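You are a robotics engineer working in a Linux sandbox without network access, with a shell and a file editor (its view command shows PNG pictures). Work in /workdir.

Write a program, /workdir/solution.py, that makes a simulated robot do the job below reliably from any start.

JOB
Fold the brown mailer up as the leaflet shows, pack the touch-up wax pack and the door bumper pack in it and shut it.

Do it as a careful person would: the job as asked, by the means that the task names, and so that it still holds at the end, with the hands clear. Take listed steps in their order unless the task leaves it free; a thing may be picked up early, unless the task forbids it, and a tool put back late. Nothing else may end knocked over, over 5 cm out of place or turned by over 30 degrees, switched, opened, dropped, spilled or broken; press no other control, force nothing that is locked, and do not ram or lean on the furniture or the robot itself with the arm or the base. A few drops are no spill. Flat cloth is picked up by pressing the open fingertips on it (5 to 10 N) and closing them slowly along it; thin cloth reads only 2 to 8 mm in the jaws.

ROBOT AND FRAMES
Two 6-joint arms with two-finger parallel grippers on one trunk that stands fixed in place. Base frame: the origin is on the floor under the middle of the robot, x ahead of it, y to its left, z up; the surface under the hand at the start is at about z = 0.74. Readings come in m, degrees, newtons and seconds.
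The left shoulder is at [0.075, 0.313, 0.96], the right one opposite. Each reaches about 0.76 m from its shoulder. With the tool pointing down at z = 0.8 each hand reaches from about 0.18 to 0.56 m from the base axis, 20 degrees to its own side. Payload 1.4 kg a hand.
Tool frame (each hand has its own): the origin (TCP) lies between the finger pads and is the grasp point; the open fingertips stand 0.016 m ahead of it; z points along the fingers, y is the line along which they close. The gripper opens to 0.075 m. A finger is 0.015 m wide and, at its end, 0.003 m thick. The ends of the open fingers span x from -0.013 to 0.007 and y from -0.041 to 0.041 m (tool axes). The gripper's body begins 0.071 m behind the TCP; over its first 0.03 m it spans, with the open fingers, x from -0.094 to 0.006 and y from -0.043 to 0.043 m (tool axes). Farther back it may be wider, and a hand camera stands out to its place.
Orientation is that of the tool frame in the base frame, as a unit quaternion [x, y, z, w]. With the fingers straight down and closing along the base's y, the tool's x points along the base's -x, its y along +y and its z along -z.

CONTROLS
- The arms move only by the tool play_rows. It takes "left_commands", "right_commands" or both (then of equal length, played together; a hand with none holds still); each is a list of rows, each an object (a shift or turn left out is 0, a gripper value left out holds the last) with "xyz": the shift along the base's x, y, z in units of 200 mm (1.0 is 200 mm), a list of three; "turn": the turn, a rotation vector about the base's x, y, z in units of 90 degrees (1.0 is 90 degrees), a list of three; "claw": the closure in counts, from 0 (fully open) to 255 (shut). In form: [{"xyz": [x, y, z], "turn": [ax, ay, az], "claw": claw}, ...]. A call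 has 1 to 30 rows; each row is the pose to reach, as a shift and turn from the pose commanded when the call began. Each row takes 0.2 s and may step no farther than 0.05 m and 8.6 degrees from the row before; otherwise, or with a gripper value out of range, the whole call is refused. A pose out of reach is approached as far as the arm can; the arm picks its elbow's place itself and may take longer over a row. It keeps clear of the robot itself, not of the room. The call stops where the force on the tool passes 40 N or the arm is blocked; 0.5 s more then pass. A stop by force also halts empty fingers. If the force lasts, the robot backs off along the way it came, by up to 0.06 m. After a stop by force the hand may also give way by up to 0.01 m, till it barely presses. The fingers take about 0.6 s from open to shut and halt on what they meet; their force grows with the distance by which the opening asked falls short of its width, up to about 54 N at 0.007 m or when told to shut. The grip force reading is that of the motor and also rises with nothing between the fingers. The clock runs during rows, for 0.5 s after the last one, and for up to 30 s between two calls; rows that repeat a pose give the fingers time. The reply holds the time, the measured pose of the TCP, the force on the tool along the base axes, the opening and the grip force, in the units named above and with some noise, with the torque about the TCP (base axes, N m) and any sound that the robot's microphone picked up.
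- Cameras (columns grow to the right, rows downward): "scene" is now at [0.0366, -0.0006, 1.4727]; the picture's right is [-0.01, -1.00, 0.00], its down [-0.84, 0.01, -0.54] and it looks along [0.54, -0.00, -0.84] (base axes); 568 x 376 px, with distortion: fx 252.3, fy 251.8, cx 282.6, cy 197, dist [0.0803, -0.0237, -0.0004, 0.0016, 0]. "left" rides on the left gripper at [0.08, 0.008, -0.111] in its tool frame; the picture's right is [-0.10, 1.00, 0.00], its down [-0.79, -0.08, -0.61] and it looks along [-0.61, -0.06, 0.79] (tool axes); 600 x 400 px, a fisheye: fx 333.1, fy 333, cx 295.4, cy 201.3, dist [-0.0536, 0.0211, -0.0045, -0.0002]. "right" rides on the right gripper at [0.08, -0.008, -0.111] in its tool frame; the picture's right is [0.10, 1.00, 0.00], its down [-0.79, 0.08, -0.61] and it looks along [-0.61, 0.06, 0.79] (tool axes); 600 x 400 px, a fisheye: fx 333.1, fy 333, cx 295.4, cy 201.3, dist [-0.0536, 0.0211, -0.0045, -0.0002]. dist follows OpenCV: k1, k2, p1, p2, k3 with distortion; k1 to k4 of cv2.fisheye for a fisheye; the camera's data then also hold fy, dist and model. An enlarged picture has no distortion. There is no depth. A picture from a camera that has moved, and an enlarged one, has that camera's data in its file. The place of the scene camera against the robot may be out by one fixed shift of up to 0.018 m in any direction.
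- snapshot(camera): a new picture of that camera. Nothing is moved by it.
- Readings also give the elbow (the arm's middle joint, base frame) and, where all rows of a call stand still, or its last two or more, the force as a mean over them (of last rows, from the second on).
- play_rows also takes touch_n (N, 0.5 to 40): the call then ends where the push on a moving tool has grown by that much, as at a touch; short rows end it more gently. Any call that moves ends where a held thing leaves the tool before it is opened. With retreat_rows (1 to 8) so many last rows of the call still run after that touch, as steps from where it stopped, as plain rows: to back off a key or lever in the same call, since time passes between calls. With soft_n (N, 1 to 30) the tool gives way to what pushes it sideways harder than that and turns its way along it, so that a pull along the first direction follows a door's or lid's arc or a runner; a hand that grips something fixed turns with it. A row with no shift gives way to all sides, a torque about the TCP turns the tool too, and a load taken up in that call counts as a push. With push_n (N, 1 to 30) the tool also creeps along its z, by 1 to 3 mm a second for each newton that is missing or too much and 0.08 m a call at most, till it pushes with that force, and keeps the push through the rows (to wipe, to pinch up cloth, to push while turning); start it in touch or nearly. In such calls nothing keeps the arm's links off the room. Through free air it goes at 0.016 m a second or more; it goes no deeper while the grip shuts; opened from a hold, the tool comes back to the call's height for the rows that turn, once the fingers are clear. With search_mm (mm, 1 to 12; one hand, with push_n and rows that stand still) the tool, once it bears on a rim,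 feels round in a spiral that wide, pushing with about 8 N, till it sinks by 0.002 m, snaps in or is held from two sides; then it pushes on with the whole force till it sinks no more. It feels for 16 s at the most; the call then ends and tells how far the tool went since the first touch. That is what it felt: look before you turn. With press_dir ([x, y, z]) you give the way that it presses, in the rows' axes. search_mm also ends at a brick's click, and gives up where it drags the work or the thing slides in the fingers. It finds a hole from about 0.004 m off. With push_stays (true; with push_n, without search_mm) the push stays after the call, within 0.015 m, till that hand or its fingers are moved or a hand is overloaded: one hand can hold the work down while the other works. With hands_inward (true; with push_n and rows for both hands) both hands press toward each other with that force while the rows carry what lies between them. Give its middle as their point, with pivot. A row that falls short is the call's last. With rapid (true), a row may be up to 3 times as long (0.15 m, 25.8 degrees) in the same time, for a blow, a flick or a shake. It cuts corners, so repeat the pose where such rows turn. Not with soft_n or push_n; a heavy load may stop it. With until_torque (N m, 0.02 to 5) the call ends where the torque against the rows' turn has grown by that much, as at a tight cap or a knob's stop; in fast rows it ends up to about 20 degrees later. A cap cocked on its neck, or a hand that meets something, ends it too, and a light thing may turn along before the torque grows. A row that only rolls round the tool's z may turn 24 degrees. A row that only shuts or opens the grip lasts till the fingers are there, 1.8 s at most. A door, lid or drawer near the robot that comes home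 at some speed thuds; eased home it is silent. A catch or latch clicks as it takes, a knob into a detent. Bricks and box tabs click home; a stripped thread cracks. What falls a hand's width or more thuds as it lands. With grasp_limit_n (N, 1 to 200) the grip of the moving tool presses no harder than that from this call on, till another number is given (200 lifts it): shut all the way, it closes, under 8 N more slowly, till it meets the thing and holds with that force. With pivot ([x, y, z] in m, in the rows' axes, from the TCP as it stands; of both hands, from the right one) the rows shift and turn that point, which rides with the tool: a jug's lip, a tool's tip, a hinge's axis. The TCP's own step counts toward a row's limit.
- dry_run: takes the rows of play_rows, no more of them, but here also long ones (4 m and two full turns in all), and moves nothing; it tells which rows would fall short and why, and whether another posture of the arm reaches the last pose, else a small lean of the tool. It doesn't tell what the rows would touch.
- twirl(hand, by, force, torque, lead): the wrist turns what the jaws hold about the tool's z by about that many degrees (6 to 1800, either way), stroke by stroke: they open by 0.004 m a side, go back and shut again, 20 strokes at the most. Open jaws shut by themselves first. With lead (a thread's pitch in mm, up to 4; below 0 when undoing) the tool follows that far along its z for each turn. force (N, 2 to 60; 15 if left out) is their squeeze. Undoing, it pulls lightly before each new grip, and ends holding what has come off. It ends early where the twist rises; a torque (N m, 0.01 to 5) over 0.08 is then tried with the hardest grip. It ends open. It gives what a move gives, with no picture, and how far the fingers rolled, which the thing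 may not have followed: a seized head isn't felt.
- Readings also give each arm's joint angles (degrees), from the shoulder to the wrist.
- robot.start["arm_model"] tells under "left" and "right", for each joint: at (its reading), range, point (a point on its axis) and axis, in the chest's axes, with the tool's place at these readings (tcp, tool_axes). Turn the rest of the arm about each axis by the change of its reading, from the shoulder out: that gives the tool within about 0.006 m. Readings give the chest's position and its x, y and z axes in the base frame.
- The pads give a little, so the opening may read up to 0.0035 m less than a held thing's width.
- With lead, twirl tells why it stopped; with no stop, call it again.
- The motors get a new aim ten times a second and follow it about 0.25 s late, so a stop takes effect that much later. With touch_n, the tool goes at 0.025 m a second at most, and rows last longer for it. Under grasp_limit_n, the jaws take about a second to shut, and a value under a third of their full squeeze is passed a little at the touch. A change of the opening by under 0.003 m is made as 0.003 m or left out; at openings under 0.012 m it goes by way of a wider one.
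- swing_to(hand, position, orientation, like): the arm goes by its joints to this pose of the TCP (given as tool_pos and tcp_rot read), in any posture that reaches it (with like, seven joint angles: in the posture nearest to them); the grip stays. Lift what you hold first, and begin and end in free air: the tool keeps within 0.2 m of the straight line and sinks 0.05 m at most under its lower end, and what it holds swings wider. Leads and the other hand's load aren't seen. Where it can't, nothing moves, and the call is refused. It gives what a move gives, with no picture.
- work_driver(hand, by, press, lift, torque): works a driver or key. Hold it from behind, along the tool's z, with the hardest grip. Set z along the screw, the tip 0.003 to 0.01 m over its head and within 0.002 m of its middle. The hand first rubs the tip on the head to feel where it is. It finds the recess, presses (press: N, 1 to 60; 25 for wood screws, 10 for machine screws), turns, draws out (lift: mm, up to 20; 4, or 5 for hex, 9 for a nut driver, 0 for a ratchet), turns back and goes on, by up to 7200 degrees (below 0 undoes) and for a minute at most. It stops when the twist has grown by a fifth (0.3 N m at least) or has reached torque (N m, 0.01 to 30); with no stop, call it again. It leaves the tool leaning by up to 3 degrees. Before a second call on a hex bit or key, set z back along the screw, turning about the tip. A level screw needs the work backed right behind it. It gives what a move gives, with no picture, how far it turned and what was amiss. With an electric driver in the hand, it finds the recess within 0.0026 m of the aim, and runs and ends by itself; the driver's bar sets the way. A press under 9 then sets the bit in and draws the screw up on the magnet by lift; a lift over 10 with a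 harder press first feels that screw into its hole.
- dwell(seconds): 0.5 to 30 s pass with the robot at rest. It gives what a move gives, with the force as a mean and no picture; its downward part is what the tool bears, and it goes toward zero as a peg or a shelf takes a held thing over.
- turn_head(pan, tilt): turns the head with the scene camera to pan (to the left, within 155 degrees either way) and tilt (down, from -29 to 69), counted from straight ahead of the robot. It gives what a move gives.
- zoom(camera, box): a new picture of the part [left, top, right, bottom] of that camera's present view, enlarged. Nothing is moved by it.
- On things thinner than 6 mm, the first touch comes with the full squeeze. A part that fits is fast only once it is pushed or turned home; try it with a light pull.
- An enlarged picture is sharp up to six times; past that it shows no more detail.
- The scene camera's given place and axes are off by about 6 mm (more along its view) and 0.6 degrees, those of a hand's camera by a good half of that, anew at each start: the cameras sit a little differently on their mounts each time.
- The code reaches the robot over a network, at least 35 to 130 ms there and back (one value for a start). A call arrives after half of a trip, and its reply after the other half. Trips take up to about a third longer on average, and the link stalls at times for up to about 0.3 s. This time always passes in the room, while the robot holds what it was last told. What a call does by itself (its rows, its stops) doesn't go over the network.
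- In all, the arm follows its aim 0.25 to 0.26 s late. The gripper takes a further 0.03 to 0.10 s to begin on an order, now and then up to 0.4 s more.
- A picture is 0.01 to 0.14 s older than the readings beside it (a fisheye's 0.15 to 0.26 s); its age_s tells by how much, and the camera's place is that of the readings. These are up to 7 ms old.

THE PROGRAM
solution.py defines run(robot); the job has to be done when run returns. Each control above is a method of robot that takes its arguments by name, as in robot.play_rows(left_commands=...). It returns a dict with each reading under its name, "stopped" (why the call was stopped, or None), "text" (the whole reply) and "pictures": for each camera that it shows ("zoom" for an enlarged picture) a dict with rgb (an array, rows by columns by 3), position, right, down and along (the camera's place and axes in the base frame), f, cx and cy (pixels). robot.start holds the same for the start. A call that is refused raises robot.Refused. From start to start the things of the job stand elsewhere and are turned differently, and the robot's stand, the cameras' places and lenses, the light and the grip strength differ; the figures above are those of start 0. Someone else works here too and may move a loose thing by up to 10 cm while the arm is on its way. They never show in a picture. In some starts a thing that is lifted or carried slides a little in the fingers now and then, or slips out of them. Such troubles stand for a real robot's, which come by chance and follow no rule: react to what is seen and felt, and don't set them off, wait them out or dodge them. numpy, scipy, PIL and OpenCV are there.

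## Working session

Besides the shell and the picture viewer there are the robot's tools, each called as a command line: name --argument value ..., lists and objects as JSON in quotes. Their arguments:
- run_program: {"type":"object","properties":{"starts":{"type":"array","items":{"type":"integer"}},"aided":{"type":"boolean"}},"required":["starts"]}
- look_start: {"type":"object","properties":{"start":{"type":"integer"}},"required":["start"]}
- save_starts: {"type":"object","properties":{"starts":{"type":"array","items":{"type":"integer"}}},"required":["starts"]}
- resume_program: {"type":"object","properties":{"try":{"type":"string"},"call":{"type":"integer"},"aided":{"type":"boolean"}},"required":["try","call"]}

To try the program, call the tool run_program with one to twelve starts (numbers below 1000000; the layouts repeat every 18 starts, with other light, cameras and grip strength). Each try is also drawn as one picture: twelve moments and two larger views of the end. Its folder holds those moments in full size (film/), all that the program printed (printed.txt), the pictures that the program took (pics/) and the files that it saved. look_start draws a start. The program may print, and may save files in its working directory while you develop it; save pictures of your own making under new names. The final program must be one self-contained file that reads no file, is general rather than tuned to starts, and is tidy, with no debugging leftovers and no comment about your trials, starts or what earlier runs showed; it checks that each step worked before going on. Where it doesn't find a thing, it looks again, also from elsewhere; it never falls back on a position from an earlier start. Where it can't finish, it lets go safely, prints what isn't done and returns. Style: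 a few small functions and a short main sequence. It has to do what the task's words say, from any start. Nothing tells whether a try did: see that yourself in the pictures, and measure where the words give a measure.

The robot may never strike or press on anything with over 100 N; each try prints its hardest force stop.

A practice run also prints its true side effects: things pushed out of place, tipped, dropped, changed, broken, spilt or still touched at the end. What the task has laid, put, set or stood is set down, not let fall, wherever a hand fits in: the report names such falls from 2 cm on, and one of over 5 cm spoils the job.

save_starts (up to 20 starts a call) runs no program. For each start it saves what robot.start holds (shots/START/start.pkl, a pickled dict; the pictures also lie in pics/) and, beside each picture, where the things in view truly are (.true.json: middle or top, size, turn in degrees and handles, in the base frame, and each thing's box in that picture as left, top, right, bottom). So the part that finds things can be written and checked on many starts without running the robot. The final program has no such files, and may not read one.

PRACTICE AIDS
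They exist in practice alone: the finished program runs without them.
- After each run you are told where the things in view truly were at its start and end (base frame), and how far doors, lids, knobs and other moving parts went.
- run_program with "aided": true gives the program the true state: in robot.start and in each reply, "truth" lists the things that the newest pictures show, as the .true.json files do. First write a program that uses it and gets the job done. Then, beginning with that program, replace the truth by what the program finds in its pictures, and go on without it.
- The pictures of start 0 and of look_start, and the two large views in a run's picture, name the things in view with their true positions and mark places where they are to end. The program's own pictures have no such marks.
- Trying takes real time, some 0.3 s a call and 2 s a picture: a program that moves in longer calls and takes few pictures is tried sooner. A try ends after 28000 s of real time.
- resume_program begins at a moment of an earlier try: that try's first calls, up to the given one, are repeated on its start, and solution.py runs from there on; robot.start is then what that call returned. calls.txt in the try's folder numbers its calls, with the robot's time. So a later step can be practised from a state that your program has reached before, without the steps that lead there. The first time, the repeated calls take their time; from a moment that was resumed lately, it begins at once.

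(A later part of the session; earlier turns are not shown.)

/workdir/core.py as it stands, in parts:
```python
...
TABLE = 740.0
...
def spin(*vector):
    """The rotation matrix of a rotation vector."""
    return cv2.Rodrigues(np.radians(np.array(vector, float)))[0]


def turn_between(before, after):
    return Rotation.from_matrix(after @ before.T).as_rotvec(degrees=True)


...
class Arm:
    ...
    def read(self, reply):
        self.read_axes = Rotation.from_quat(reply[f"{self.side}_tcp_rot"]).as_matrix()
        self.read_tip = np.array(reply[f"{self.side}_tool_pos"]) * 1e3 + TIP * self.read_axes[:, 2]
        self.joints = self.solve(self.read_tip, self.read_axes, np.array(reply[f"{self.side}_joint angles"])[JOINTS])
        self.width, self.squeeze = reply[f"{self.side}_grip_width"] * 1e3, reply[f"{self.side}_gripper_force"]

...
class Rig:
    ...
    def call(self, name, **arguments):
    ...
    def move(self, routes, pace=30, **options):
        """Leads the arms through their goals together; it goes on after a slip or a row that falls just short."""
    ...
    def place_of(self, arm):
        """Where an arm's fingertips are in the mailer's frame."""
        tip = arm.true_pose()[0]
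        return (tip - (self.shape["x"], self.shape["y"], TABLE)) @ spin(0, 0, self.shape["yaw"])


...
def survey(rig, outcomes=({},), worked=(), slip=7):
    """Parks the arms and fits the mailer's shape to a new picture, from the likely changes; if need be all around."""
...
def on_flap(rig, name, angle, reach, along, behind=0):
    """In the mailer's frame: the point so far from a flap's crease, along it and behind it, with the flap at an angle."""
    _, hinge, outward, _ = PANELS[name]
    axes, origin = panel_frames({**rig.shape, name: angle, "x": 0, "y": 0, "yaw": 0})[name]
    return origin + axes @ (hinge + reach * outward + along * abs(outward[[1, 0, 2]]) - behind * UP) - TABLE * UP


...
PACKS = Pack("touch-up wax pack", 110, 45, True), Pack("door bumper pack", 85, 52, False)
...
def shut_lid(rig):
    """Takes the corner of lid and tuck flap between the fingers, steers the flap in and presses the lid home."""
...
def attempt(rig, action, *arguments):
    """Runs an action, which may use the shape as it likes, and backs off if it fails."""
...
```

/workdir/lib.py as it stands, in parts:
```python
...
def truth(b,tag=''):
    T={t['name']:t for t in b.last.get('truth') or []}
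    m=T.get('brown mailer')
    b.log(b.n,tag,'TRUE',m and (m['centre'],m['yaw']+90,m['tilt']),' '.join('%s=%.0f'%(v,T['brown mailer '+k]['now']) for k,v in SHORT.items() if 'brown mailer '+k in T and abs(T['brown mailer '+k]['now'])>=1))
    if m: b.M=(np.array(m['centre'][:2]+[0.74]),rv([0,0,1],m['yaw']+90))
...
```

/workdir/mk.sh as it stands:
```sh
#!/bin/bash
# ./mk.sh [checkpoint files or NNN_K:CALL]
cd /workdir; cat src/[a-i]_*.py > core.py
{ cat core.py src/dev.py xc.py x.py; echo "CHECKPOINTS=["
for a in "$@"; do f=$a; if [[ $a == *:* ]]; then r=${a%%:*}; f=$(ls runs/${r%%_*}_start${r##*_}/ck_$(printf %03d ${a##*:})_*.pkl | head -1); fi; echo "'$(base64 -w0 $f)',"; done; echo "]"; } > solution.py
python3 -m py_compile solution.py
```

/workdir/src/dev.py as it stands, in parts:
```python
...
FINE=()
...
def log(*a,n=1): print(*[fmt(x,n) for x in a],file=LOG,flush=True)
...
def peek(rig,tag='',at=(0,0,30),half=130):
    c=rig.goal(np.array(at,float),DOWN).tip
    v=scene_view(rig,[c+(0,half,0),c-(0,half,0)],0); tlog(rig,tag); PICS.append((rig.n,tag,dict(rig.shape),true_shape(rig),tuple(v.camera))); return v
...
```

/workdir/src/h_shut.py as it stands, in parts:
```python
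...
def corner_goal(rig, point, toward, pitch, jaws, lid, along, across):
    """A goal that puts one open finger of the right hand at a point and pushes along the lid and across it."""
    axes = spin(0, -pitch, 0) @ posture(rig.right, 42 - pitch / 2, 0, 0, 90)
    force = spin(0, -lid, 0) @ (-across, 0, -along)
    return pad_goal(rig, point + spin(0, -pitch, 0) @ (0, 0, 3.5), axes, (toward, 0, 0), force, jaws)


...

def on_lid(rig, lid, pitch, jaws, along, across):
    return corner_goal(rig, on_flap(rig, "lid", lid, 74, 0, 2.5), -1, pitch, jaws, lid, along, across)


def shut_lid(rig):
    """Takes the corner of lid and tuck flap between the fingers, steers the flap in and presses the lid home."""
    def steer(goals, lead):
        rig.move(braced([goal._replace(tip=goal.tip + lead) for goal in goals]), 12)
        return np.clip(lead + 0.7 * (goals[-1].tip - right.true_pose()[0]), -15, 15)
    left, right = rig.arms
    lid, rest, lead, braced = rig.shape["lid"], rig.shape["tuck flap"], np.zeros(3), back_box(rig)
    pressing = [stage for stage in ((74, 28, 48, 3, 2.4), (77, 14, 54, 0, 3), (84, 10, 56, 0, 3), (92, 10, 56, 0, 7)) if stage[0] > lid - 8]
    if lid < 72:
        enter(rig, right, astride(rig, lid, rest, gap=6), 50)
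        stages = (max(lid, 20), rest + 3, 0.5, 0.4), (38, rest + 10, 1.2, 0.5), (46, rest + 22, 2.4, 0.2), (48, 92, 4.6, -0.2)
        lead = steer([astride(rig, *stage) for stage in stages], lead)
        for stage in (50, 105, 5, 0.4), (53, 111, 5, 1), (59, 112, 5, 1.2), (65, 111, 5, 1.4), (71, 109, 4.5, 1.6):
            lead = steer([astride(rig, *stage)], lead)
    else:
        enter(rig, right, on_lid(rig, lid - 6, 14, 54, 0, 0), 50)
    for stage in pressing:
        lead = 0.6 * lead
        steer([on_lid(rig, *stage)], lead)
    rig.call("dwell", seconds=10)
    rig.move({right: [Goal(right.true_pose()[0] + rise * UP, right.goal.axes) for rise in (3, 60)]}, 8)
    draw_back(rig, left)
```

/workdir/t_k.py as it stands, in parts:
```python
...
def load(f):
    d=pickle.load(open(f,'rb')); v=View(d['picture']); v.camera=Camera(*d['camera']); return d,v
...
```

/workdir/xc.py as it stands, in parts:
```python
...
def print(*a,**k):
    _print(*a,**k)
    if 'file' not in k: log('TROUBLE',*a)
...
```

```bash
cd /workdir; cat runs/121_start49/log.txt | cut -c1-200; tail -4 runs/121_start49/calls.txt; grep TRUE runs/116_start49/log.txt | head -2 | cut -c1-80
```

```text
time gap 3.5 True
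rows 16
452  l tip 62.1 3.8 39.2 err -0.9 1.8 -6.8 rot 0.5 0.3 -0.0 F 4 -2 -2 w 0.0 g24
453 now TRUE 372 1 13  F=89.9 B=89.8 lfe=90 lo=89.6 lt=93.7 li=85.7 ro=89.6 rt=84.0 ri=95.3 L=3 lw=90 rw=91
     touch-up wax pack 2.8 7.6 11.0 -90.0 0
     door bumper pack 6.0 -9.6 29.0 90.0 0
450 979.8 s zoom
451 983.3 s play_rows
452 987.0 s play_rows
453 987.1 s zoom
452 back_box:1368 TRUE 375 1 12  F=89.9 B=89.5 lfe=90 lbe=90 lo=89.6 lt=93.7 li=
454 back_box:1369 TRUE 372 1 12  F=89.9 B=89.8 lfe=90 lbe=90 rbe=90 lo=89.6 lt=9
```

```bash
cd /workdir; cat > x.py <<'E'
STOP='none'; PEEK={}; FINE=('F','B','rt','ri','ro','lt','li','lo')
def packlog(rig,tag):
    peek(rig,tag,(0,0,40),150)
    m=rig.truth['brown mailer']; yaw=(m['yaw']+270)%360-180
    for p in PACKS:
        t=rig.truth.get(p.name)
        if t: log('    ',p.name,(np.array(t['centre'])-m['centre'])*1e3@spin(0,0,yaw),t['yaw']-yaw,t.get('tilt'))
def experiment(rig):
    packlog(rig,'now')
E
./mk.sh 115_53:425
```

```text
(no output)
```

resume_program --try "115_start53" --call 427 --aided true

```text
start 53: the program ran to its end; ended at 990 s after 1 calls; force stops 0; side effects: care box back is still touched; picture: runs/122_start53/film.png
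truly, at the start (base frame, m): brown mailer middle [0.351, -0.031, 0.741], turned -122.0 degrees; touch-up wax pack middle [0.446, 0.342, 0.749], turned -149.0 degrees; brown mailer inside top [0.355, -0.033, 0.743], turned -122.0 degrees; door bumper pack middle [0.493, -0.341, 0.749], turned -170.0 degrees; brown mailer left front ear middle [0.339, 0.112, 0.741], turned to -0.0 degrees (shut 90.0, open 0.0); brown mailer front wall middle [0.277, 0.016, 0.741], turned to 0.0 degrees (shut 90.0, open 0.0); brown mailer left outer wall middle [0.418, 0.075, 0.741], turned to -0.0 degrees (shut 90.0, open 0.0); brown mailer left wall top middle [0.436, 0.104, 0.741], turned to 0.0 degrees (shut 90.0, open 0.0); brown mailer left inner wall middle [0.455, 0.133, 0.741], turned to 0.0 degrees (shut 90.0, open 0.0); brown mailer left back ear middle [0.486, 0.02, 0.741], turned to 0.0 degrees (shut 90.0, open 0.0); brown mailer right front ear middle [0.217, -0.082, 0.741], turned to -0.0 degrees (shut 90.0, open 0.0); brown mailer back wall middle [0.426, -0.078, 0.741], turned to -0.0 degrees (shut 90.0, open 0.0); brown mailer right outer wall middle [0.285, -0.137, 0.741], turned to -0.0 degrees (shut 90.0, open 0.0); brown mailer right wall top middle [0.266, -0.167, 0.741], turned to 0.0 degrees (shut 90.0, open 0.0); brown mailer left lid wing middle [0.555, -0.035, 0.741], turned to 0.0 degrees (shut 90.0, open 0.0); brown mailer right back ear middle [0.363, -0.175, 0.741], turned to 0.0 degrees (shut 90.0, open 0.0)
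truly, at the end (base frame, m): brown mailer middle [0.366, 0.005, 0.741], turned -78.0 degrees; touch-up wax pack middle [0.369, 0.013, 0.752], turned 102.0 degrees; brown mailer inside top [0.37, 0.006, 0.743], turned -78.0 degrees; door bumper pack middle [0.373, -0.001, 0.77], turned -77.0 degrees; brown mailer back wall middle [0.421, 0.017, 0.773], turned to 90.1 degrees (shut 90.0, open 0.0); brown mailer lid middle [0.421, 0.017, 0.859], turned to -0.2 degrees (shut 90.0, open 0.0); brown mailer left back ear middle [0.378, 0.1, 0.772], turned to 89.5 degrees (shut 90.0, open 0.0); brown mailer left inner wall middle [0.348, 0.09, 0.773], turned to 85.6 degrees (shut 90.0, open 0.0); brown mailer left lid wing middle [0.381, 0.092, 0.86], turned to 90.9 degrees (shut 90.0, open 0.0); brown mailer left wall top middle [0.347, 0.093, 0.804], turned to 93.7 degrees (shut 90.0, open 0.0); brown mailer left outer wall middle [0.346, 0.097, 0.773], turned to 89.6 degrees (shut 90.0, open 0.0); brown mailer right back ear middle [0.416, -0.076, 0.772], turned to 89.5 degrees (shut 90.0, open 0.0); brown mailer right inner wall middle [0.384, -0.079, 0.773], turned to 87.6 degrees (shut 90.0, open 0.0); brown mailer right lid wing middle [0.416, -0.069, 0.86], turned to 88.2 degrees (shut 90.0, open 0.0); brown mailer left front ear middle [0.316, 0.087, 0.772], turned to 89.5 degrees (shut 90.0, open 0.0); brown mailer right wall top middle [0.385, -0.083, 0.804], turned to 91.8 degrees (shut 90.0, open 0.0)
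truly, parts that move: brown mailer left front ear turns from 90 (shut) to 0 (open) degrees: -0 at the start, -13 to 147.5 on the way, 89.5 at the end; brown mailer front wall turns from 90 (shut) to 0 (open) degrees: 0 at the start, 0 to 141.2 on the way, 89.7 at the end; brown mailer left outer wall turns from 90 (shut) to 0 (open) degrees: -0 at the start, -0 to 90.4 on the way, 89.6 at the end; brown mailer left wall top turns from 90 (shut) to 0 (open) degrees: 0 at the start, -0.1 to 99.4 on the way, 93.7 at the end; brown mailer left inner wall turns from 90 (shut) to 0 (open) degrees: 0 at the start, 0 to 106.1 on the way, 85.6 at the end; brown mailer left back ear turns from 90 (shut) to 0 (open) degrees: 0 at the start, -8.2 to 144.4 on the way, 89.5 at the end; brown mailer right front ear turns from 90 (shut) to 0 (open) degrees: -0 at the start, -13 to 147 on the way, 89.5 at the end; brown mailer back wall turns from 90 (shut) to 0 (open) degrees: -0 at the start, -0 to 140.1 on the way, 90.1 at the end
```

```bash
cd /workdir; cat runs/122_start53/log.txt | cut -c1-200
```

```text
time gap 8.4 True
426 now TRUE 366 5 12  F=90.0 B=90.1 lfe=90 lbe=90 rbe=90 lo=89.6 lt=93.7 li=85.6 rt=91.8 ri=87.6 lw=91 rw=88
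     touch-up wax pack 4.6 7.2 11.0 90.0 0
     door bumper pack 5.6 -7.3 29.0 -89.0 0
```

resume_program --try "115_start53" --call 432 --aided true

```text
start 53: the program ran to its end; ended at 1002 s after 1 calls; force stops 0; side effects: care box back is still touched; care box lid is still touched; care box flap is still touched; picture: runs/123_start53/film.png
truly, at the start (base frame, m): brown mailer middle [0.351, -0.031, 0.741], turned -122.0 degrees; touch-up wax pack middle [0.446, 0.342, 0.749], turned -149.0 degrees; brown mailer inside top [0.355, -0.033, 0.743], turned -122.0 degrees; door bumper pack middle [0.493, -0.341, 0.749], turned -170.0 degrees; brown mailer left front ear middle [0.339, 0.112, 0.741], turned to -0.0 degrees (shut 90.0, open 0.0); brown mailer front wall middle [0.277, 0.016, 0.741], turned to 0.0 degrees (shut 90.0, open 0.0); brown mailer left outer wall middle [0.418, 0.075, 0.741], turned to -0.0 degrees (shut 90.0, open 0.0); brown mailer left wall top middle [0.436, 0.104, 0.741], turned to 0.0 degrees (shut 90.0, open 0.0); brown mailer left inner wall middle [0.455, 0.133, 0.741], turned to 0.0 degrees (shut 90.0, open 0.0); brown mailer left back ear middle [0.486, 0.02, 0.741], turned to 0.0 degrees (shut 90.0, open 0.0); brown mailer right front ear middle [0.217, -0.082, 0.741], turned to -0.0 degrees (shut 90.0, open 0.0); brown mailer back wall middle [0.426, -0.078, 0.741], turned to -0.0 degrees (shut 90.0, open 0.0); brown mailer right outer wall middle [0.285, -0.137, 0.741], turned to -0.0 degrees (shut 90.0, open 0.0); brown mailer right wall top middle [0.266, -0.167, 0.741], turned to 0.0 degrees (shut 90.0, open 0.0); brown mailer left lid wing middle [0.555, -0.035, 0.741], turned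 to 0.0 degrees (shut 90.0, open 0.0); brown mailer right back ear middle [0.363, -0.175, 0.741], turned to 0.0 degrees (shut 90.0, open 0.0)
truly, at the end (base frame, m): brown mailer middle [0.364, 0.005, 0.741], turned -78.0 degrees; door bumper pack middle [0.339, -0.01, 0.762], turned -77.0 degrees; brown mailer tuck flap middle [0.325, -0.004, 0.838], turned to 115.9 degrees (shut 90.0, open 0.0); brown mailer back wall middle [0.418, 0.017, 0.773], turned to 91.2 degrees (shut 90.0, open 0.0); brown mailer lid middle [0.373, 0.007, 0.835], turned to 54.6 degrees (shut 90.0, open 0.0); brown mailer right lid wing middle [0.378, -0.077, 0.816], turned to 88.2 degrees (shut 90.0, open 0.0); brown mailer front wall middle [0.308, -0.007, 0.773], turned to 89.7 degrees (shut 90.0, open 0.0); brown mailer right wall top middle [0.383, -0.083, 0.804], turned to 91.7 degrees (shut 90.0, open 0.0); brown mailer left lid wing middle [0.343, 0.084, 0.816], turned to 90.9 degrees (shut 90.0, open 0.0); brown mailer left inner wall middle [0.345, 0.089, 0.773], turned to 85.6 degrees (shut 90.0, open 0.0); brown mailer left wall top middle [0.344, 0.093, 0.804], turned to 93.7 degrees (shut 90.0, open 0.0); brown mailer left outer wall middle [0.344, 0.096, 0.773], turned to 89.6 degrees (shut 90.0, open 0.0); brown mailer right inner wall middle [0.382, -0.08, 0.773], turned to 87.6 degrees (shut 90.0, open 0.0); brown mailer right front ear middle [0.352, -0.09, 0.772], turned to 89.5 degrees (shut 90.0, open 0.0); brown mailer right outer wall middle [0.384, -0.087, 0.773], turned to 89.6 degrees (shut 90.0, open 0.0); brown mailer left front ear middle [0.314, 0.086, 0.772], turned to 89.5 degrees (shut 90.0, open 0.0)
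truly, parts that move: brown mailer left front ear turns from 90 (shut) to 0 (open) degrees: -0 at the start, -0 to 89.5 on the way, 89.5 at the end; brown mailer front wall turns from 90 (shut) to 0 (open) degrees: 0 at the start, 0 to 89.7 on the way, 89.7 at the end; brown mailer left outer wall turns from 90 (shut) to 0 (open) degrees: -0 at the start, -0 to 89.6 on the way, 89.6 at the end; brown mailer left wall top turns from 90 (shut) to 0 (open) degrees: 0 at the start, 0 to 93.7 on the way, 93.7 at the end; brown mailer left inner wall turns from 90 (shut) to 0 (open) degrees: 0 at the start, 0 to 85.6 on the way, 85.6 at the end; brown mailer left back ear turns from 90 (shut) to 0 (open) degrees: 0 at the start, 0 to 0 on the way, 0 at the end; brown mailer right front ear turns from 90 (shut) to 0 (open) degrees: -0 at the start, -0 to 89.5 on the way, 89.5 at the end; brown mailer back wall turns from 90 (shut) to 0 (open) degrees: -0 at the start, -0 to 91.2 on the way, 91.2 at the end
```

```bash
cd /workdir; cat runs/123_start53/log.txt | cut -c1-200
```

```text
time gap 20.4 True
426 now TRUE 364 5 12  F=89.7 B=91.2 rfe=90 lo=89.6 lt=93.7 li=85.6 rt=91.7 ri=87.6 L=55 lw=91 rw=88 T=116
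     touch-up wax pack 17.3 4.5 11.0 97.0 0
     door bumper pack -27.6 -9.5 21.0 -89.0 20
```

```bash
cd /workdir; cat > x.py <<'E'
STOP='none'; PEEK={}; FINE=('F','B','rt','ri','ro','lt','li','lo')
SKIP=4; STEP=3
def packlog(rig,tag):
    peek(rig,tag,(0,0,40),150)
    m=rig.truth['brown mailer']; yaw=(m['yaw']+270)%360-180
    for p in PACKS:
        t=rig.truth.get(p.name)
        if t: log('    ',p.name,(np.array(t['centre'])-m['centre'])*1e3@spin(0,0,yaw),t['yaw']-yaw,t.get('tilt'))
class Fake:
    def __init__(s,r,rig): s.r=r; s.n=0; s.Refused=r.Refused; s.rig=rig
    def play_rows(s,**k):
        s.n+=1
        if s.n<=SKIP: return {'stopped':None,**s.r.start,'text':''}
        if s.n>SKIP+1: raise SystemExit
        n=len(k['left_commands']); log('rows',n); packlog(s.rig,'before')
        for i in range(0,n,STEP):
            part={}
            for key,rows in k.items():
                b=rows[i-1] if i else dict(xyz=[0,0,0],turn=[0,0,0])
                part[key]=[{**r,'xyz':list(np.subtract(r['xyz'],b['xyz'])),'turn':list(turn_between(spin(*np.array(b['turn'])*90),spin(*np.array(r['turn'])*90))/90)} for r in rows[i:i+STEP]]
            r=s.r.play_rows(**part); packlog(s.rig,'row %d'%(i+STEP))
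        return r
    def __getattr__(s,n): return getattr(s.r,n)
def experiment(rig):
    rig.robot=Fake(rig.robot,rig)
    try: shut_lid(rig)
    except SystemExit: pass
E
./mk.sh 115_53:425
```

```text
(no output)
```

resume_program --try "115_start53" --call 429 --aided true

```text
start 53: the program ran to its end; ended at 1003 s after 11 calls; force stops 0; side effects: care box back is still touched; care box flap is still touched; picture: runs/124_start53/film.png
truly, at the start (base frame, m): brown mailer middle [0.351, -0.031, 0.741], turned -122.0 degrees; touch-up wax pack middle [0.446, 0.342, 0.749], turned -149.0 degrees; brown mailer inside top [0.355, -0.033, 0.743], turned -122.0 degrees; door bumper pack middle [0.493, -0.341, 0.749], turned -170.0 degrees; brown mailer left front ear middle [0.339, 0.112, 0.741], turned to -0.0 degrees (shut 90.0, open 0.0); brown mailer front wall middle [0.277, 0.016, 0.741], turned to 0.0 degrees (shut 90.0, open 0.0); brown mailer left outer wall middle [0.418, 0.075, 0.741], turned to -0.0 degrees (shut 90.0, open 0.0); brown mailer left wall top middle [0.436, 0.104, 0.741], turned to 0.0 degrees (shut 90.0, open 0.0); brown mailer left inner wall middle [0.455, 0.133, 0.741], turned to 0.0 degrees (shut 90.0, open 0.0); brown mailer left back ear middle [0.486, 0.02, 0.741], turned to 0.0 degrees (shut 90.0, open 0.0); brown mailer right front ear middle [0.217, -0.082, 0.741], turned to -0.0 degrees (shut 90.0, open 0.0); brown mailer back wall middle [0.426, -0.078, 0.741], turned to -0.0 degrees (shut 90.0, open 0.0); brown mailer right outer wall middle [0.285, -0.137, 0.741], turned to -0.0 degrees (shut 90.0, open 0.0); brown mailer right wall top middle [0.266, -0.167, 0.741], turned to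 0.0 degrees (shut 90.0, open 0.0); brown mailer left lid wing middle [0.555, -0.035, 0.741], turned to 0.0 degrees (shut 90.0, open 0.0); brown mailer right back ear middle [0.363, -0.175, 0.741], turned to 0.0 degrees (shut 90.0, open 0.0)
truly, at the end (base frame, m): brown mailer middle [0.366, 0.005, 0.741], turned -78.0 degrees; door bumper pack middle [0.373, -0.001, 0.77], turned -77.0 degrees; brown mailer tuck flap middle [0.326, -0.004, 0.855], turned to 101.0 degrees (shut 90.0, open 0.0); brown mailer back wall middle [0.42, 0.017, 0.773], turned to 91.2 degrees (shut 90.0, open 0.0); brown mailer lid middle [0.38, 0.008, 0.842], turned to 46.2 degrees (shut 90.0, open 0.0); brown mailer right lid wing middle [0.382, -0.076, 0.825], turned to 88.2 degrees (shut 90.0, open 0.0); brown mailer left inner wall middle [0.347, 0.089, 0.773], turned to 85.6 degrees (shut 90.0, open 0.0); brown mailer front wall middle [0.31, -0.007, 0.773], turned to 89.7 degrees (shut 90.0, open 0.0); brown mailer left lid wing middle [0.347, 0.084, 0.825], turned to 90.9 degrees (shut 90.0, open 0.0); brown mailer left wall top middle [0.346, 0.093, 0.804], turned to 93.7 degrees (shut 90.0, open 0.0); brown mailer right wall top middle [0.385, -0.083, 0.804], turned to 91.7 degrees (shut 90.0, open 0.0); brown mailer left outer wall middle [0.346, 0.096, 0.773], turned to 89.6 degrees (shut 90.0, open 0.0); brown mailer right inner wall middle [0.384, -0.079, 0.773], turned to 87.6 degrees (shut 90.0, open 0.0); brown mailer right front ear middle [0.354, -0.09, 0.772], turned to 89.5 degrees (shut 90.0, open 0.0); brown mailer left front ear middle [0.316, 0.086, 0.772], turned to 89.5 degrees (shut 90.0, open 0.0); brown mailer right outer wall middle [0.385, -0.086, 0.773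], turned to 89.6 degrees (shut 90.0, open 0.0)
truly, parts that move: brown mailer left front ear turns from 90 (shut) to 0 (open) degrees: -0 at the start, -0 to 89.5 on the way, 89.5 at the end; brown mailer front wall turns from 90 (shut) to 0 (open) degrees: 0 at the start, 0 to 89.7 on the way, 89.7 at the end; brown mailer left outer wall turns from 90 (shut) to 0 (open) degrees: -0 at the start, -0 to 89.6 on the way, 89.6 at the end; brown mailer left wall top turns from 90 (shut) to 0 (open) degrees: 0 at the start, 0 to 93.7 on the way, 93.7 at the end; brown mailer left inner wall turns from 90 (shut) to 0 (open) degrees: 0 at the start, 0 to 85.6 on the way, 85.6 at the end; brown mailer left back ear turns from 90 (shut) to 0 (open) degrees: 0 at the start, 0 to 0 on the way, 0 at the end; brown mailer right front ear turns from 90 (shut) to 0 (open) degrees: -0 at the start, -0 to 89.5 on the way, 89.5 at the end; brown mailer back wall turns from 90 (shut) to 0 (open) degrees: -0 at the start, -0 to 91.2 on the way, 91.2 at the end
```

```bash
cd /workdir; cat runs/124_start53/log.txt | sed -E 's/ (lfe|rfe|lbe|rbe|lo|lt|li|ro|rt|ri|lw|rw)=[0-9.]+//g' | cut -c1-200
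```

```text
time gap 14.5 True
rows 15
430 before TRUE 366 5 12  F=89.7 B=90.1 T=47
     touch-up wax pack 4.4 6.2 11.0 90.0 0
     door bumper pack 5.6 -7.3 29.0 -89.0 0
431 row 3 TRUE 366 5 12  F=89.7 B=91.1 L=8 T=50
     touch-up wax pack 4.4 6.2 10.0 90.0 0
     door bumper pack 5.6 -7.3 28.0 -89.0 0
432 row 6 TRUE 366 5 12  F=89.7 B=91.2 L=15 T=63
     touch-up wax pack 4.4 6.2 11.0 90.0 0
     door bumper pack 5.6 -7.3 29.0 -89.0 0
433 row 9 TRUE 365 5 12  F=89.7 B=91.2 L=28 T=68
     touch-up wax pack 5.4 6.0 11.0 90.0 0
     door bumper pack 6.6 -7.5 29.0 -89.0 0
434 row 12 TRUE 365 5 12  F=89.7 B=91.2 L=39 T=73
     touch-up wax pack 5.4 6.0 11.0 90.0 0
     door bumper pack 6.6 -7.5 29.0 -89.0 0
435 row 15 TRUE 366 5 12  F=89.7 B=91.2 L=46 T=101
     touch-up wax pack 4.4 6.2 11.0 91.0 0
     door bumper pack 5.6 -7.3 29.0 -89.0 0
```

```bash
cd /workdir && for r in runs/115_*; do echo "$r $(grep -B2 'shut_lid:1426' $r/log.txt | grep 'steer.* r tip' | cut -d' ' -f4- | tr '\n' '|')"; done; cat src/b_sight.py; grep -n "def fit_shape" -A60 src/d_calib.py | head -130
```

```text
runs/115_start40 tip -40.3 -2.5 61.9 err 3.9 -3.3 -2.8 rot -1.0 -1.0 -0.3 F -2 -1 8 w 54.4 g0|
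runs/115_start43 tip -43.1 -2.8 61.6 err 2.1 -3.3 -2.3 rot -0.4 -1.0 0.1 F -2 -0 11 w 55.1 g0|
runs/115_start44 tip -43.0 -0.5 63.0 err 0.4 -1.8 -2.3 rot -0.7 -0.2 0.2 F -3 -3 12 w 55.4 g0|
runs/115_start45 tip -41.2 -2.1 62.1 err 3.1 -2.5 -2.5 rot -0.7 -1.0 0.1 F 1 -0 8 w 54.8 g0|
runs/115_start46 tip -44.8 -1.4 62.3 err 1.5 -1.8 -0.3 rot -0.2 -0.6 -0.0 F -1 -1 10 w 57.0 g0|
runs/115_start47 tip -47.4 -3.5 62.3 err -2.3 -5.0 -1.8 rot -1.2 -0.0 -0.0 F -1 0 9 w 55.4 g1|
runs/115_start49 tip -38.8 -0.4 71.4 err 5.3 -1.6 6.7 rot -0.4 -1.5 -0.1 F -1 -2 17 w 54.2 g0|tip -51.8 -5.5 62.6 err -6.8 -5.5 -0.8 rot -0.8 1.5 -0.3 F -2 -2 15 w 56.9 g0|
runs/115_start51 tip -40.6 -2.3 63.1 err 3.2 -3.3 -2.0 rot -1.1 -0.8 -0.1 F -1 -0 10 w 54.4 g0|
runs/115_start52 tip -44.4 -0.8 62.7 err 0.5 -2.3 -1.2 rot -0.7 -0.2 0.1 F -1 -1 12 w 56.9 g0|
runs/115_start53 tip -38.8 0.2 72.1 err 6.0 -0.5 8.0 rot 0.2 -1.9 -0.0 F -3 -2 14 w 55.4 g0|
runs/115_start54 tip -41.6 -1.7 62.2 err 4.7 -2.1 -0.7 rot -0.7 -1.0 -0.0 F 0 2 8 w 54.1 g1|
runs/115_start56 tip -43.2 -2.3 61.7 err 0.6 -2.8 -3.2 rot -0.6 -0.4 0.0 F -0 0 11 w 55.3 g0|


# ---------------------------------------------------------------- pictures

Camera = namedtuple("Camera", "origin axes")
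WORTH = np.array([0.6, 1, 3, 1.5, 0.6, 0])


def shifted(camera, change, pivot):
    """The camera shifted by change[:3] and turned by change[3:] about the pivot."""
    turn = spin(*change[3:])
    return Camera(pivot + turn @ (camera.origin - pivot) + change[:3], turn @ camera.axes)


class View:
    """A picture with its lens and the camera's place."""

    def __init__(self, picture):
        self.picture = picture
        self.camera = Camera(np.array(picture["position"]) * 1e3,
                             np.array([picture["right"], picture["down"], picture["along"]]).T)
        self.colours = cv2.GaussianBlur(np.log(picture["rgb"].astype(np.float32) + 8), (0, 0), 0.7)
        self.masks = np.zeros_like(self.colours[..., :2])

    def project(self, points, camera=None):
        camera, lens = camera or self.camera, self.picture
        x, y, z = np.moveaxis((points - camera.origin) @ camera.axes, -1, 0)
        k = lens.get("dist", np.zeros(5))
        if lens.get("model") == "fisheye":
            radius = np.hypot(x, y) + 1e-9
            angle = np.minimum(np.arctan2(radius, z), 1.4)
            gain = angle * np.polyval([k[3], k[2], k[1], k[0], 1], angle ** 2) / radius
            x, y = x * gain, y * gain
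        else:
            x, y = x / z, y / z
            square = x * x + y * y
            gain = np.polyval([k[4], k[1], k[0], 1], square) + 2 * (k[2] * y + k[3] * x)
            x, y = x * gain + k[3] * square, y * gain + k[2] * square
        return np.stack([lens["f"] * x + lens["cx"], lens.get("fy", lens["f"]) * y + lens["cy"]], -1)

    def sample(self, pixels, image=None):
        image = self.colours if image is None else image
        grid = pixels.reshape(-1, pixels.shape[-2], 2).astype(np.float32)
        values = cv2.remap(image, grid, None, cv2.INTER_LINEAR, borderMode=cv2.BORDER_REPLICATE)
        return values.reshape(pixels.shape[:-1] + image.shape[2:])

    def shows(self, pixels, margin=3):
        return ((pixels > margin) & (pixels < np.array(self.colours.shape[1::-1]) - 1 - margin)).all(-1)

    def mask_strangers(self, card_pixels):
        """Marks what is not brown: near something dark and grey (an arm), and grey at all."""
        soft = cv2.blur(self.colours, (3, 3))
        warmth, light = soft[..., 0] - soft[..., 2], soft[..., 1]
        card_warmth, card_light = self.sample(card_pixels[None], np.dstack([warmth, light]))[0].T
        brown = np.percentile(card_warmth, 70)
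        grey = cv2.morphologyEx(np.uint8(warmth < 0.45 * brown), cv2.MORPH_OPEN, np.ones((9, 9)))
        dark = cv2.dilate(grey & (light < np.median(card_light[card_warmth >= brown])), np.ones((7, 7)))
        self.masks = np.dstack([dark, grey]).astype(np.float32)


def cross_sections(view, marks, camera, reach):
    """For each mark: its pixel, its normal there, px per mm along that, and a strip of pixels across it."""
    points, halves, normals, _ = marks
    middle, start, end, beside = view.project(np.array([points, points - halves, points + halves, points + normals]), camera)
    along = 0.42 * (end - start)
    across = unit(along)[:, ::-1] * (1, -1)
    scale = (across * (beside - middle)).sum(1)
    across *= np.where(scale < 0, -1, 1)[:, None]
    strips = (middle[:, None, None] + along[:, None, None] * np.linspace(-1, 1, 10)[:, None, None]
              + across[:, None, None] * np.arange(-reach, reach + 1)[:, None])
    return middle, across, abs(scale), strips


def card_evidence(view, marks, camera, reach):
    """How clearly each mark of the card shows at each offset across it, and how clearly it could."""
    middle, across, scale, strips = cross_sections(view, marks, camera, reach + 10)
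    samples, kinds = view.sample(strips), marks.kinds
    colours, (dark, grey) = samples.mean(1), np.moveaxis(view.sample(strips, view.masks).mean(1), -1, 0)
    slope = gaussian_filter1d(colours, 0.8, axis=1, order=1)
    strength = np.hypot(slope.mean(-1), 1.5 * (slope[..., 0] - slope[..., 2])) / 0.04 * np.roll(grey < 0.3, 4, 1)
    ripple = gaussian_filter1d(np.diff(samples[..., 0], axis=1).std(1), 1, axis=1) / 0.12
    strength[kinds == FOLD] /= 1 + 4 * ripple[kinds == FOLD] ** 2
    light, apart = colours[kinds == FLUTES].mean(-1), round(1 + view.picture["f"] / 280)
    groove = np.minimum(np.roll(light, apart, 1), np.roll(light, -apart, 1)) - light
    strength[kinds == FLUTES] = np.maximum(groove, 0) / 0.35 + 0.7 * ripple[kinds == FLUTES]
    width = np.clip(np.where(kinds == SLOT, 2.4, 1.7) * scale, 1, 5)
    for size in 1, 1.4, 2, 2.8, 4, 5.6:
        lines = np.isin(kinds, (CREASE, SLOT)) & (abs(np.log(width / size)) <= 0.18)
        valley = gaussian_filter1d(colours[lines].mean(-1), size, axis=1, order=2, truncate=5) * size ** 2
        strength[lines] = np.maximum(valley, 0) / np.where(kinds == SLOT, 0.3, 0.025)[lines, None] * (grey[lines] < 0.9)
    length = np.linalg.norm(strips[:, 0, 0] - strips[:, -1, 0], axis=1)
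    weight = np.minimum(1, length / 12) * np.clip(scale / 0.4, kinds >= FLUTES, 1) * WORTH[kinds]
    weight = weight[:, None] * view.shows(strips).all(1) * (dark < 0.05)
    return middle, across, (strength ** 2 / (1 + strength ** 2) * weight)[:, 10:-10], weight[:, reach + 10]


def finger_evidence(view, marks, camera, reach):
    """How clearly the picture brightens outward across each mark of a finger's outline."""
    middle, across, _, strips = cross_sections(view, marks, camera, reach)
    slope = gaussian_filter1d(np.exp(view.sample(strips)[..., 0]).mean(1), 0.8, axis=1, order=1).clip(0) / 10
    return middle, across, slope / np.sqrt(1 + slope ** 2), np.ones(len(slope))


def nearest_peaks(evidence, tolerance):
    """The offset and weight of each row's best peak, favouring those within the tolerance of the middle."""
    reach = evidence.shape[1] // 2
    before, here, after = evidence[:, :-2], evidence[:, 1:-1], evidence[:, 2:]
    offsets = np.arange(1 - reach, reach)
    weights = here * (here >= before) * (here > after) * np.exp(-0.5 * (offsets / tolerance) ** 2)
    exact = offsets + np.clip((after - before) / (2 * (2 * here - before - after) + 1e-6), -0.5, 0.5)
    best = np.arange(len(here)), weights.argmax(1)
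    return exact[best], weights[best]


def sensitivity(view, model, values, middle, across):
    """How far each mark moves across itself for a unit of each of the model's values."""
    moved = [model(values + step) for step in np.eye(len(values)) * 0.01]
    return np.array([((view.project(marks.points, camera) - middle) * across).sum(1) for marks, camera in moved]).T / 0.01


def search(view, model, values, spread, reach, evidence_of=card_evidence):
    """Roughly the values, within the spread, with which model(values) = (marks, camera) meets the picture."""
    middle, across, evidence, _ = evidence_of(view, *model(values), reach)
    near = view.shows(middle, -40)
    slopes = sensitivity(view, model, values, middle, across)[near]
    evidence = (evidence - cv2.blur(evidence, (31, 1)))[near]
    random = np.random.default_rng(0)
    guesses = random.normal(size=(15000, len(values))) * spread
    for blur in 6, 5, 4, 3, 2.5, 2:
        offsets = np.clip(np.rint(guesses @ slopes.T).astype(int) + reach, 0, 2 * reach)
        scores = gaussian_filter1d(evidence, blur, axis=1)[np.arange(len(evidence)), offsets].sum(1)
        scores -= 0.15 * ((guesses / spread) ** 2).sum(1)
        best = guesses[np.argsort(-scores)[:100]]
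        guesses = np.vstack([best, np.repeat(best, 30, 0) + random.normal(size=(3000, len(values))) * spread * blur / 20])
    return values + best[0]


Fit = namedtuple("Fit", "values information support")


def refine(view, model, values, spread, evidence_of=card_evidence, tolerances=(5, 4, 3, 2, 2, 2), expected=None):
    """The exact values near the given ones, and how well each mark then shows."""
    prior, start = np.diag(1 / np.asarray(spread, float) ** 2), values if expected is None else expected
    for tolerance in tolerances:
        middle, across, evidence, _ = evidence_of(view, *model(values), int(2.5 * tolerance) + 1)
        offsets, weights = nearest_peaks(evidence, tolerance)
        slopes, step = sensitivity(view, model, values, middle, across), np.zeros(len(values))
        for _ in range(4):
            trust = weights / ((tolerance / 2) ** 2 + (offsets - slopes @ step) ** 2)
            information = slopes.T @ (slopes * trust[:, None]) + prior
            step = np.linalg.solve(information, slopes.T @ (trust * offsets) - prior @ (values - start))
        values = values + step
    return Fit(values, information, weights * np.exp(-offsets ** 2 / 2))
113:def fit_shape(view, guesses, slip, worked=()):
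114-    """The best shape near any of the guesses, with each worked crease tried through its whole swing."""
115-    def best_of(likeliest, *others):
116-        return max(likeliest, *others, likeliest, key=lambda shape: agreement(view, shape)[0] + 0.5 * (shape is likeliest))
117-    best = best_of(*(nearest_shape(view, guess, slip, worked) for guess in guesses))
118-    for name in [name for name in worked if name not in bare_ears(best)]:
119-        angles = np.arange(-2, 93 if name == "lid" else 112, 2)
120-        scores = gaussian_filter1d([agreement(view, {**best, name: angle})[0] for angle in angles], 0.7)
121-        peaks = angles[(scores == maximum_filter1d(scores, 9)) & (scores >= scores.max() - 2) & (abs(angles - best[name]) > 4)]
122-        best = best_of(best, *(nearest_shape(view, {**best, name: angle}, 2, worked) for angle in peaks[:4]))
123-    return {**best, **{name: ear_angle(view, best, name) for name in bare_ears(best)}}
124-
125-
126-def park(rig, *arms):
127-    """Draws the arms aside, out of the scene camera's view of the mailer."""
128-    goals = {arm: Goal(np.array([270, arm.sign * 420, 950.0]), DOWN) for arm in arms or rig.arms}
129-    for pace in 30, 15:
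130-        with suppress(Trouble):
131-            rig.move({arm: [goal] for arm, goal in goals.items()}, pace)
132-            break
133-    for arm, goal in goals.items():
134-        if arm.adrift:
135-            rig.swing(arm, goal)
136-
137-
138-def shape_view(rig, shapes, margin):
139-    points = np.vstack([placed_marks(shape, rig.overview.camera.origin).points for shape in shapes])
140-    return scene_view(rig, points, margin)
141-
142-
143-def survey(rig, outcomes=({},), worked=(), slip=7):
144-    """Parks the arms and fits the mailer's shape to a new picture, from the likely changes; if need be all around."""
145-    def clarity(view, shape):
146-        return np.divide(*agreement(view, shape))
147-    park(rig)
148-    guesses = [{**rig.shape, **outcome} for outcome in outcomes]
149-    view = shape_view(rig, guesses, 25 + slip)
150-    shape = fit_shape(view, guesses, slip, worked)
151-    if clarity(view, shape) < 0.12:
152-        view = shape_view(rig, guesses, 90)
153-        around = [{**guess, "x": guess["x"] + x, "y": guess["y"] + y, "yaw": guess["yaw"] + yaw} for guess in guesses[:2]
154-                  for x in range(-100, 101, 50) for y in range(-100, 101, 50) for yaw in (-15, 0, 15) if np.hypot(x, y) < 120]
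155-        place = max((nearest_shape(view, guess, 16) for guess in around), key=lambda shape: agreement(view, shape)[0])
156-        guesses = [{**guess, **{name: place[name] for name in ("x", "y", "yaw")}} for guess in guesses]
157-        view = shape_view(rig, guesses, 30)
158-        shape = fit_shape(view, guesses, 5, worked)
159-        if clarity(view, shape) < 0.05:
160-            raise Trouble("the mailer's shape can't be made out")
161-    rig.shape = shape
162-
163-
164-def finger_marks():
165-    """The outline of the open fingers as the hand's camera sees it, in tool axes from the fingertips."""
166-    rows = []
167-    for sign in 1, -1:
168-        outline = (FINGER + (0, OPEN / 2, -TIP)) * (1, sign, 1)
169-        for a, b in zip(outline, outline[1:]):
170-            rows += [(a + part * (b - a), (b - a) / 7, sign * unit(np.cross(a - (80, 0, -127), b - a)), EDGE)
171-                     for part in (0.2, 0.5, 0.8)]
172-    return Marks(*map(np.array, zip(*rows)))
173-
```

```bash
cd /workdir && python3 - <<'E'
import re
p='src/h_shut.py'; s=open(p).read()
s=s.replace('''def on_lid(rig, lid, pitch, jaws, along, across):
    return corner_goal(rig, on_flap(rig, "lid", lid, 74, 0, 2.5), -1, pitch, jaws, lid, along, across)
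''','''def on_lid(rig, lid, pitch, jaws, along, across, reach=74):
    return corner_goal(rig, on_flap(rig, "lid", lid, reach, 0, 2.5), -1, pitch, jaws, lid, along, across)


def press_home(rig, braced):
    """Presses anew, harder and nearer the lid's edge, as long as the fingertip is felt to stand too high."""
    for force in 7, 9, 11, 13:
        if rig.place_of(rig.right)[2] < on_lid(rig, 92, 10, 56, 0, 0).tip[2] - TABLE + 3:
            return
        rig.move(braced([on_lid(rig, 74, 10, 56, 0, 0), on_lid(rig, 76, 10, 56, 0, 0, 92), on_lid(rig, 92, 10, 56, 0, force, 92)]), 8)
''')
s=s.replace('''        steer([on_lid(rig, *stage)], lead)
    rig.call("dwell", seconds=10)
''','''        steer([on_lid(rig, *stage)], lead)
    press_home(rig, braced)
    rig.call("dwell", seconds=10)
''')
open(p,'w').write(s)
E
cat > x.py <<'E'
STOP='none'; PEEK={}; FINE=('F','B','rt','ri','ro','lt','li','lo')
SKIP=14
def packlog(rig,tag):
    peek(rig,tag,(0,0,40),150)
    m=rig.truth['brown mailer']; yaw=(m['yaw']+270)%360-180
    for p in PACKS:
        t=rig.truth.get(p.name)
        if t: log('    ',p.name,(np.array(t['centre'])-m['centre'])*1e3@spin(0,0,yaw),t['yaw']-yaw,t.get('tilt'))
import pickle as _p
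OLD=_p.loads(base64.b64decode('@OLD@'))
class Fake:
    def __init__(s,r,rig): s.r=r; s.Refused=r.Refused; s.rig=rig; s.old=list(OLD)
    def play_rows(s,**k):
        if s.old: return {'stopped':None,**s.old.pop(0),'text':''}
        r=s.r.play_rows(**k); packlog(s.rig,'x'); return r
    def __getattr__(s,n): return getattr(s.r,n)
def experiment(rig):
    rig.robot=Fake(rig.robot,rig)
    attempt(rig,shut_lid); survey(rig,[{'lid':90,'tuck flap':88},{'lid':70,'tuck flap':103}],['lid','tuck flap']); packlog(rig,'end')
E
python3 - <<'E'
import pickle,base64
R,_=pickle.load(open('/workdir/runs/115_start53/rec.pkl','rb'))
old=[x['r'] for x in R if 426<=x['n']<=439]; print(len(old))
s=open('/workdir/x.py').read().replace('@OLD@',base64.b64encode(pickle.dumps(old)).decode()); open('/workdir/x.py','w').write(s)
E
./mk.sh 115_53:425
```

```text
14
```

resume_program --try "115_start53" --call 439 --aided true

```text
start 53: the program ran to its end; ended at 1043 s after 15 calls; force stops 0; side effects: none; picture: runs/125_start53/film.png
truly, at the start (base frame, m): brown mailer middle [0.351, -0.031, 0.741], turned -122.0 degrees; touch-up wax pack middle [0.446, 0.342, 0.749], turned -149.0 degrees; brown mailer inside top [0.355, -0.033, 0.743], turned -122.0 degrees; door bumper pack middle [0.493, -0.341, 0.749], turned -170.0 degrees; brown mailer left front ear middle [0.339, 0.112, 0.741], turned to -0.0 degrees (shut 90.0, open 0.0); brown mailer front wall middle [0.277, 0.016, 0.741], turned to 0.0 degrees (shut 90.0, open 0.0); brown mailer left outer wall middle [0.418, 0.075, 0.741], turned to -0.0 degrees (shut 90.0, open 0.0); brown mailer left wall top middle [0.436, 0.104, 0.741], turned to 0.0 degrees (shut 90.0, open 0.0); brown mailer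 left inner wall middle [0.455, 0.133, 0.741], turned to 0.0 degrees (shut 90.0, open 0.0); brown mailer left back ear middle [0.486, 0.02, 0.741], turned to 0.0 degrees (shut 90.0, open 0.0); brown mailer right front ear middle [0.217, -0.082, 0.741], turned to -0.0 degrees (shut 90.0, open 0.0); brown mailer back wall middle [0.426, -0.078, 0.741], turned to -0.0 degrees (shut 90.0, open 0.0); brown mailer right outer wall middle [0.285, -0.137, 0.741], turned to -0.0 degrees (shut 90.0, open 0.0); brown mailer right wall top middle [0.266, -0.167, 0.741], turned to 0.0 degrees (shut 90.0, open 0.0); brown mailer left lid wing middle [0.555, -0.035, 0.741], turned to 0.0 degrees (shut 90.0, open 0.0); brown mailer right back ear middle [0.363, -0.175, 0.741], turned to 0.0 degrees (shut 90.0, open 0.0)
truly, at the end (base frame, m): brown mailer middle [0.367, 0.005, 0.741], turned -77.0 degrees; brown mailer left wall top middle [0.347, 0.093, 0.804], turned to 93.7 degrees (shut 90.0, open 0.0); brown mailer right wall top middle [0.387, -0.083, 0.804], turned to 91.7 degrees (shut 90.0, open 0.0); brown mailer left outer wall middle [0.347, 0.097, 0.773], turned to 89.6 degrees (shut 90.0, open 0.0); brown mailer right front ear middle [0.356, -0.089, 0.772], turned to 89.5 degrees (shut 90.0, open 0.0); brown mailer left front ear middle [0.316, 0.086, 0.772], turned to 89.5 degrees (shut 90.0, open 0.0); brown mailer left inner wall middle [0.348, 0.09, 0.773], turned to 85.6 degrees (shut 90.0, open 0.0); brown mailer left lid wing middle [0.351, 0.085, 0.779], turned to 90.9 degrees (shut 90.0, open 0.0); brown mailer right outer wall middle [0.388, -0.086, 0.773], turned to 89.6 degrees (shut 90.0, open 0.0); brown mailer right inner wall middle [0.386, -0.079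, 0.773], turned to 87.6 degrees (shut 90.0, open 0.0); brown mailer right lid wing middle [0.386, -0.075, 0.779], turned to 89.0 degrees (shut 90.0, open 0.0); cabinet hinge carton middle [0.37, 0.83, 0.832], turned 180.0 degrees; brown mailer front wall middle [0.312, -0.007, 0.773], turned to 89.3 degrees (shut 90.0, open 0.0); brown mailer tuck flap middle [0.315, -0.006, 0.772], turned to 88.1 degrees (shut 90.0, open 0.0)
truly, parts that move: brown mailer left front ear turns from 90 (shut) to 0 (open) degrees: -0 at the start, -0 to 89.5 on the way, 89.5 at the end; brown mailer front wall turns from 90 (shut) to 0 (open) degrees: 0 at the start, 0 to 89.7 on the way, 89.3 at the end; brown mailer left outer wall turns from 90 (shut) to 0 (open) degrees: -0 at the start, -0 to 89.6 on the way, 89.6 at the end; brown mailer left wall top turns from 90 (shut) to 0 (open) degrees: 0 at the start, 0 to 93.7 on the way, 93.7 at the end; brown mailer left inner wall turns from 90 (shut) to 0 (open) degrees: 0 at the start, 0 to 85.6 on the way, 85.6 at the end; brown mailer left back ear turns from 90 (shut) to 0 (open) degrees: 0 at the start, 0 to 89.5 on the way, 89.5 at the end; brown mailer right front ear turns from 90 (shut) to 0 (open) degrees: -0 at the start, -0 to 89.5 on the way, 89.5 at the end; brown mailer back wall turns from 90 (shut) to 0 (open) degrees: -0 at the start, -0 to 91.2 on the way, 90.9 at the end
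```

```bash
cd /workdir; cat runs/125_start53/log.txt | sed -E 's/ (lfe|rfe|lbe|rbe|lo|lt|li|ro|rt|ri|lw|rw)=[0-9./]+//g' | tail -32 | cut -c1-200
```

```text
435 steer:1417 l tip 58.7 3.0 41.1 err -4.3 1.0 -4.9 rot 0.3 0.6 -0.1 F 2 -0 -2 w 0.0 g26
436 steer:1417 r tip -30.9 -0.1 81.8 err 5.1 -3.2 0.3 rot -0.6 -0.9 -1.0 F -2 0 1 w 48.3 g2
436 steer:1417 l tip 58.9 3.1 41.5 err -4.1 1.1 -4.5 rot 0.3 0.6 -0.1 F -0 -0 -0 w 0.0 g27
437 steer:1417 r tip -36.9 0.6 82.3 err 4.2 -1.2 0.1 rot -0.4 -1.0 -0.1 F -4 -2 3 w 52.5 g1
437 steer:1417 l tip 60.1 3.3 42.1 err -2.9 1.3 -3.9 rot 0.3 0.4 0.0 F 2 -1 -3 w 0.0 g27
438 steer:1417 r tip -39.9 0.4 74.6 err 4.1 -0.7 -0.0 rot -0.3 -1.3 -0.2 F -2 0 3 w 55.6 g0
438 steer:1417 l tip 60.2 3.2 41.9 err -2.8 1.2 -4.1 rot 0.3 0.4 0.0 F 1 -1 -1 w 0.0 g26
439 steer:1417 r tip -38.8 0.2 72.1 err 6.0 -0.5 8.0 rot 0.2 -1.9 -0.0 F -3 -2 14 w 55.4 g0
439 steer:1417 l tip 60.8 2.6 41.7 err -2.2 0.6 -4.3 rot 0.2 0.2 0.0 F 4 -1 -1 w 0.0 g27
440 x TRUE 363 4 12  F=89.6 B=85.4 L=88 T=90
     door bumper pack -27.4 -8.5 21.0 -90.0 27
441 press_home:1411 r tip -60.1 -2.9 74.3 err 2.5 -2.9 10.9 rot -0.2 -1.4 -0.5 F -8 -6 19 w 55.4 g0
441 press_home:1411 l tip 63.1 2.0 41.7 err 0.1 0.0 -4.3 rot -0.2 -0.3 0.1 F 3 -1 -2 w 0.0 g27
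442 x TRUE 364 5 12  F=89.4 B=84.8 L=89 T=89
     door bumper pack -27.4 -8.5 22.0 -90.0 28
443 press_home:1411 r tip -61.7 -4.3 73.8 err 0.9 -4.3 10.4 rot -0.7 -0.8 -0.7 F -6 -6 23 w 55.2 g0
443 press_home:1411 l tip 64.2 1.2 41.5 err 1.2 -0.8 -4.5 rot -0.2 -0.7 0.2 F 3 -1 -1 w 0.0 g27
444 x TRUE 368 5 12  F=89.2 B=90.9 L=92 T=88
     door bumper pack -19.1 -8.2 23.0 -88.0 25
445 press_home:1411 r tip -66.7 -7.0 64.8 err -4.0 -7.0 1.4 rot -1.6 0.6 -0.7 F -2 0 11 w 55.4 g0
445 press_home:1411 l tip 64.5 1.4 41.7 err 1.5 -0.6 -4.3 rot -0.2 -0.6 0.3 F 3 -0 -2 w 0.0 g27
447 x TRUE 368 5 12  F=89.3 B=90.9 L=92 T=88
     door bumper pack -20.1 -8.0 23.0 -88.0 25
448 shut_lid:1435 r tip -28.5 19.9 161.7 err 36.3 25.3 37.1 rot 6.5 -7.4 0.9 F 2 3 -1 w 55.5 g0
449 x TRUE 367 5 13  F=89.3 B=90.9 L=92 T=88
     door bumper pack -19.3 -7.9 23.0 -88.0 25
450 draw_back:945 l tip 94.4 64.8 78.2 err 1.6 1.8 -10.2 rot -0.1 0.1 0.4 F -2 0 -2 w 0.0 g27
451 x TRUE 367 5 13  F=89.3 T=88
     door bumper pack -19.3 -7.9 23.0 -88.0 25
453 SV 359 6 13 d(-3 -1 -0.1) F=92. B=89 L=87 T=96/88 ag 0.26
454 end TRUE 367 5 13  F=89.3 T=88
     door bumper pack -19.3 -7.9 23.0 -88.0 25
```

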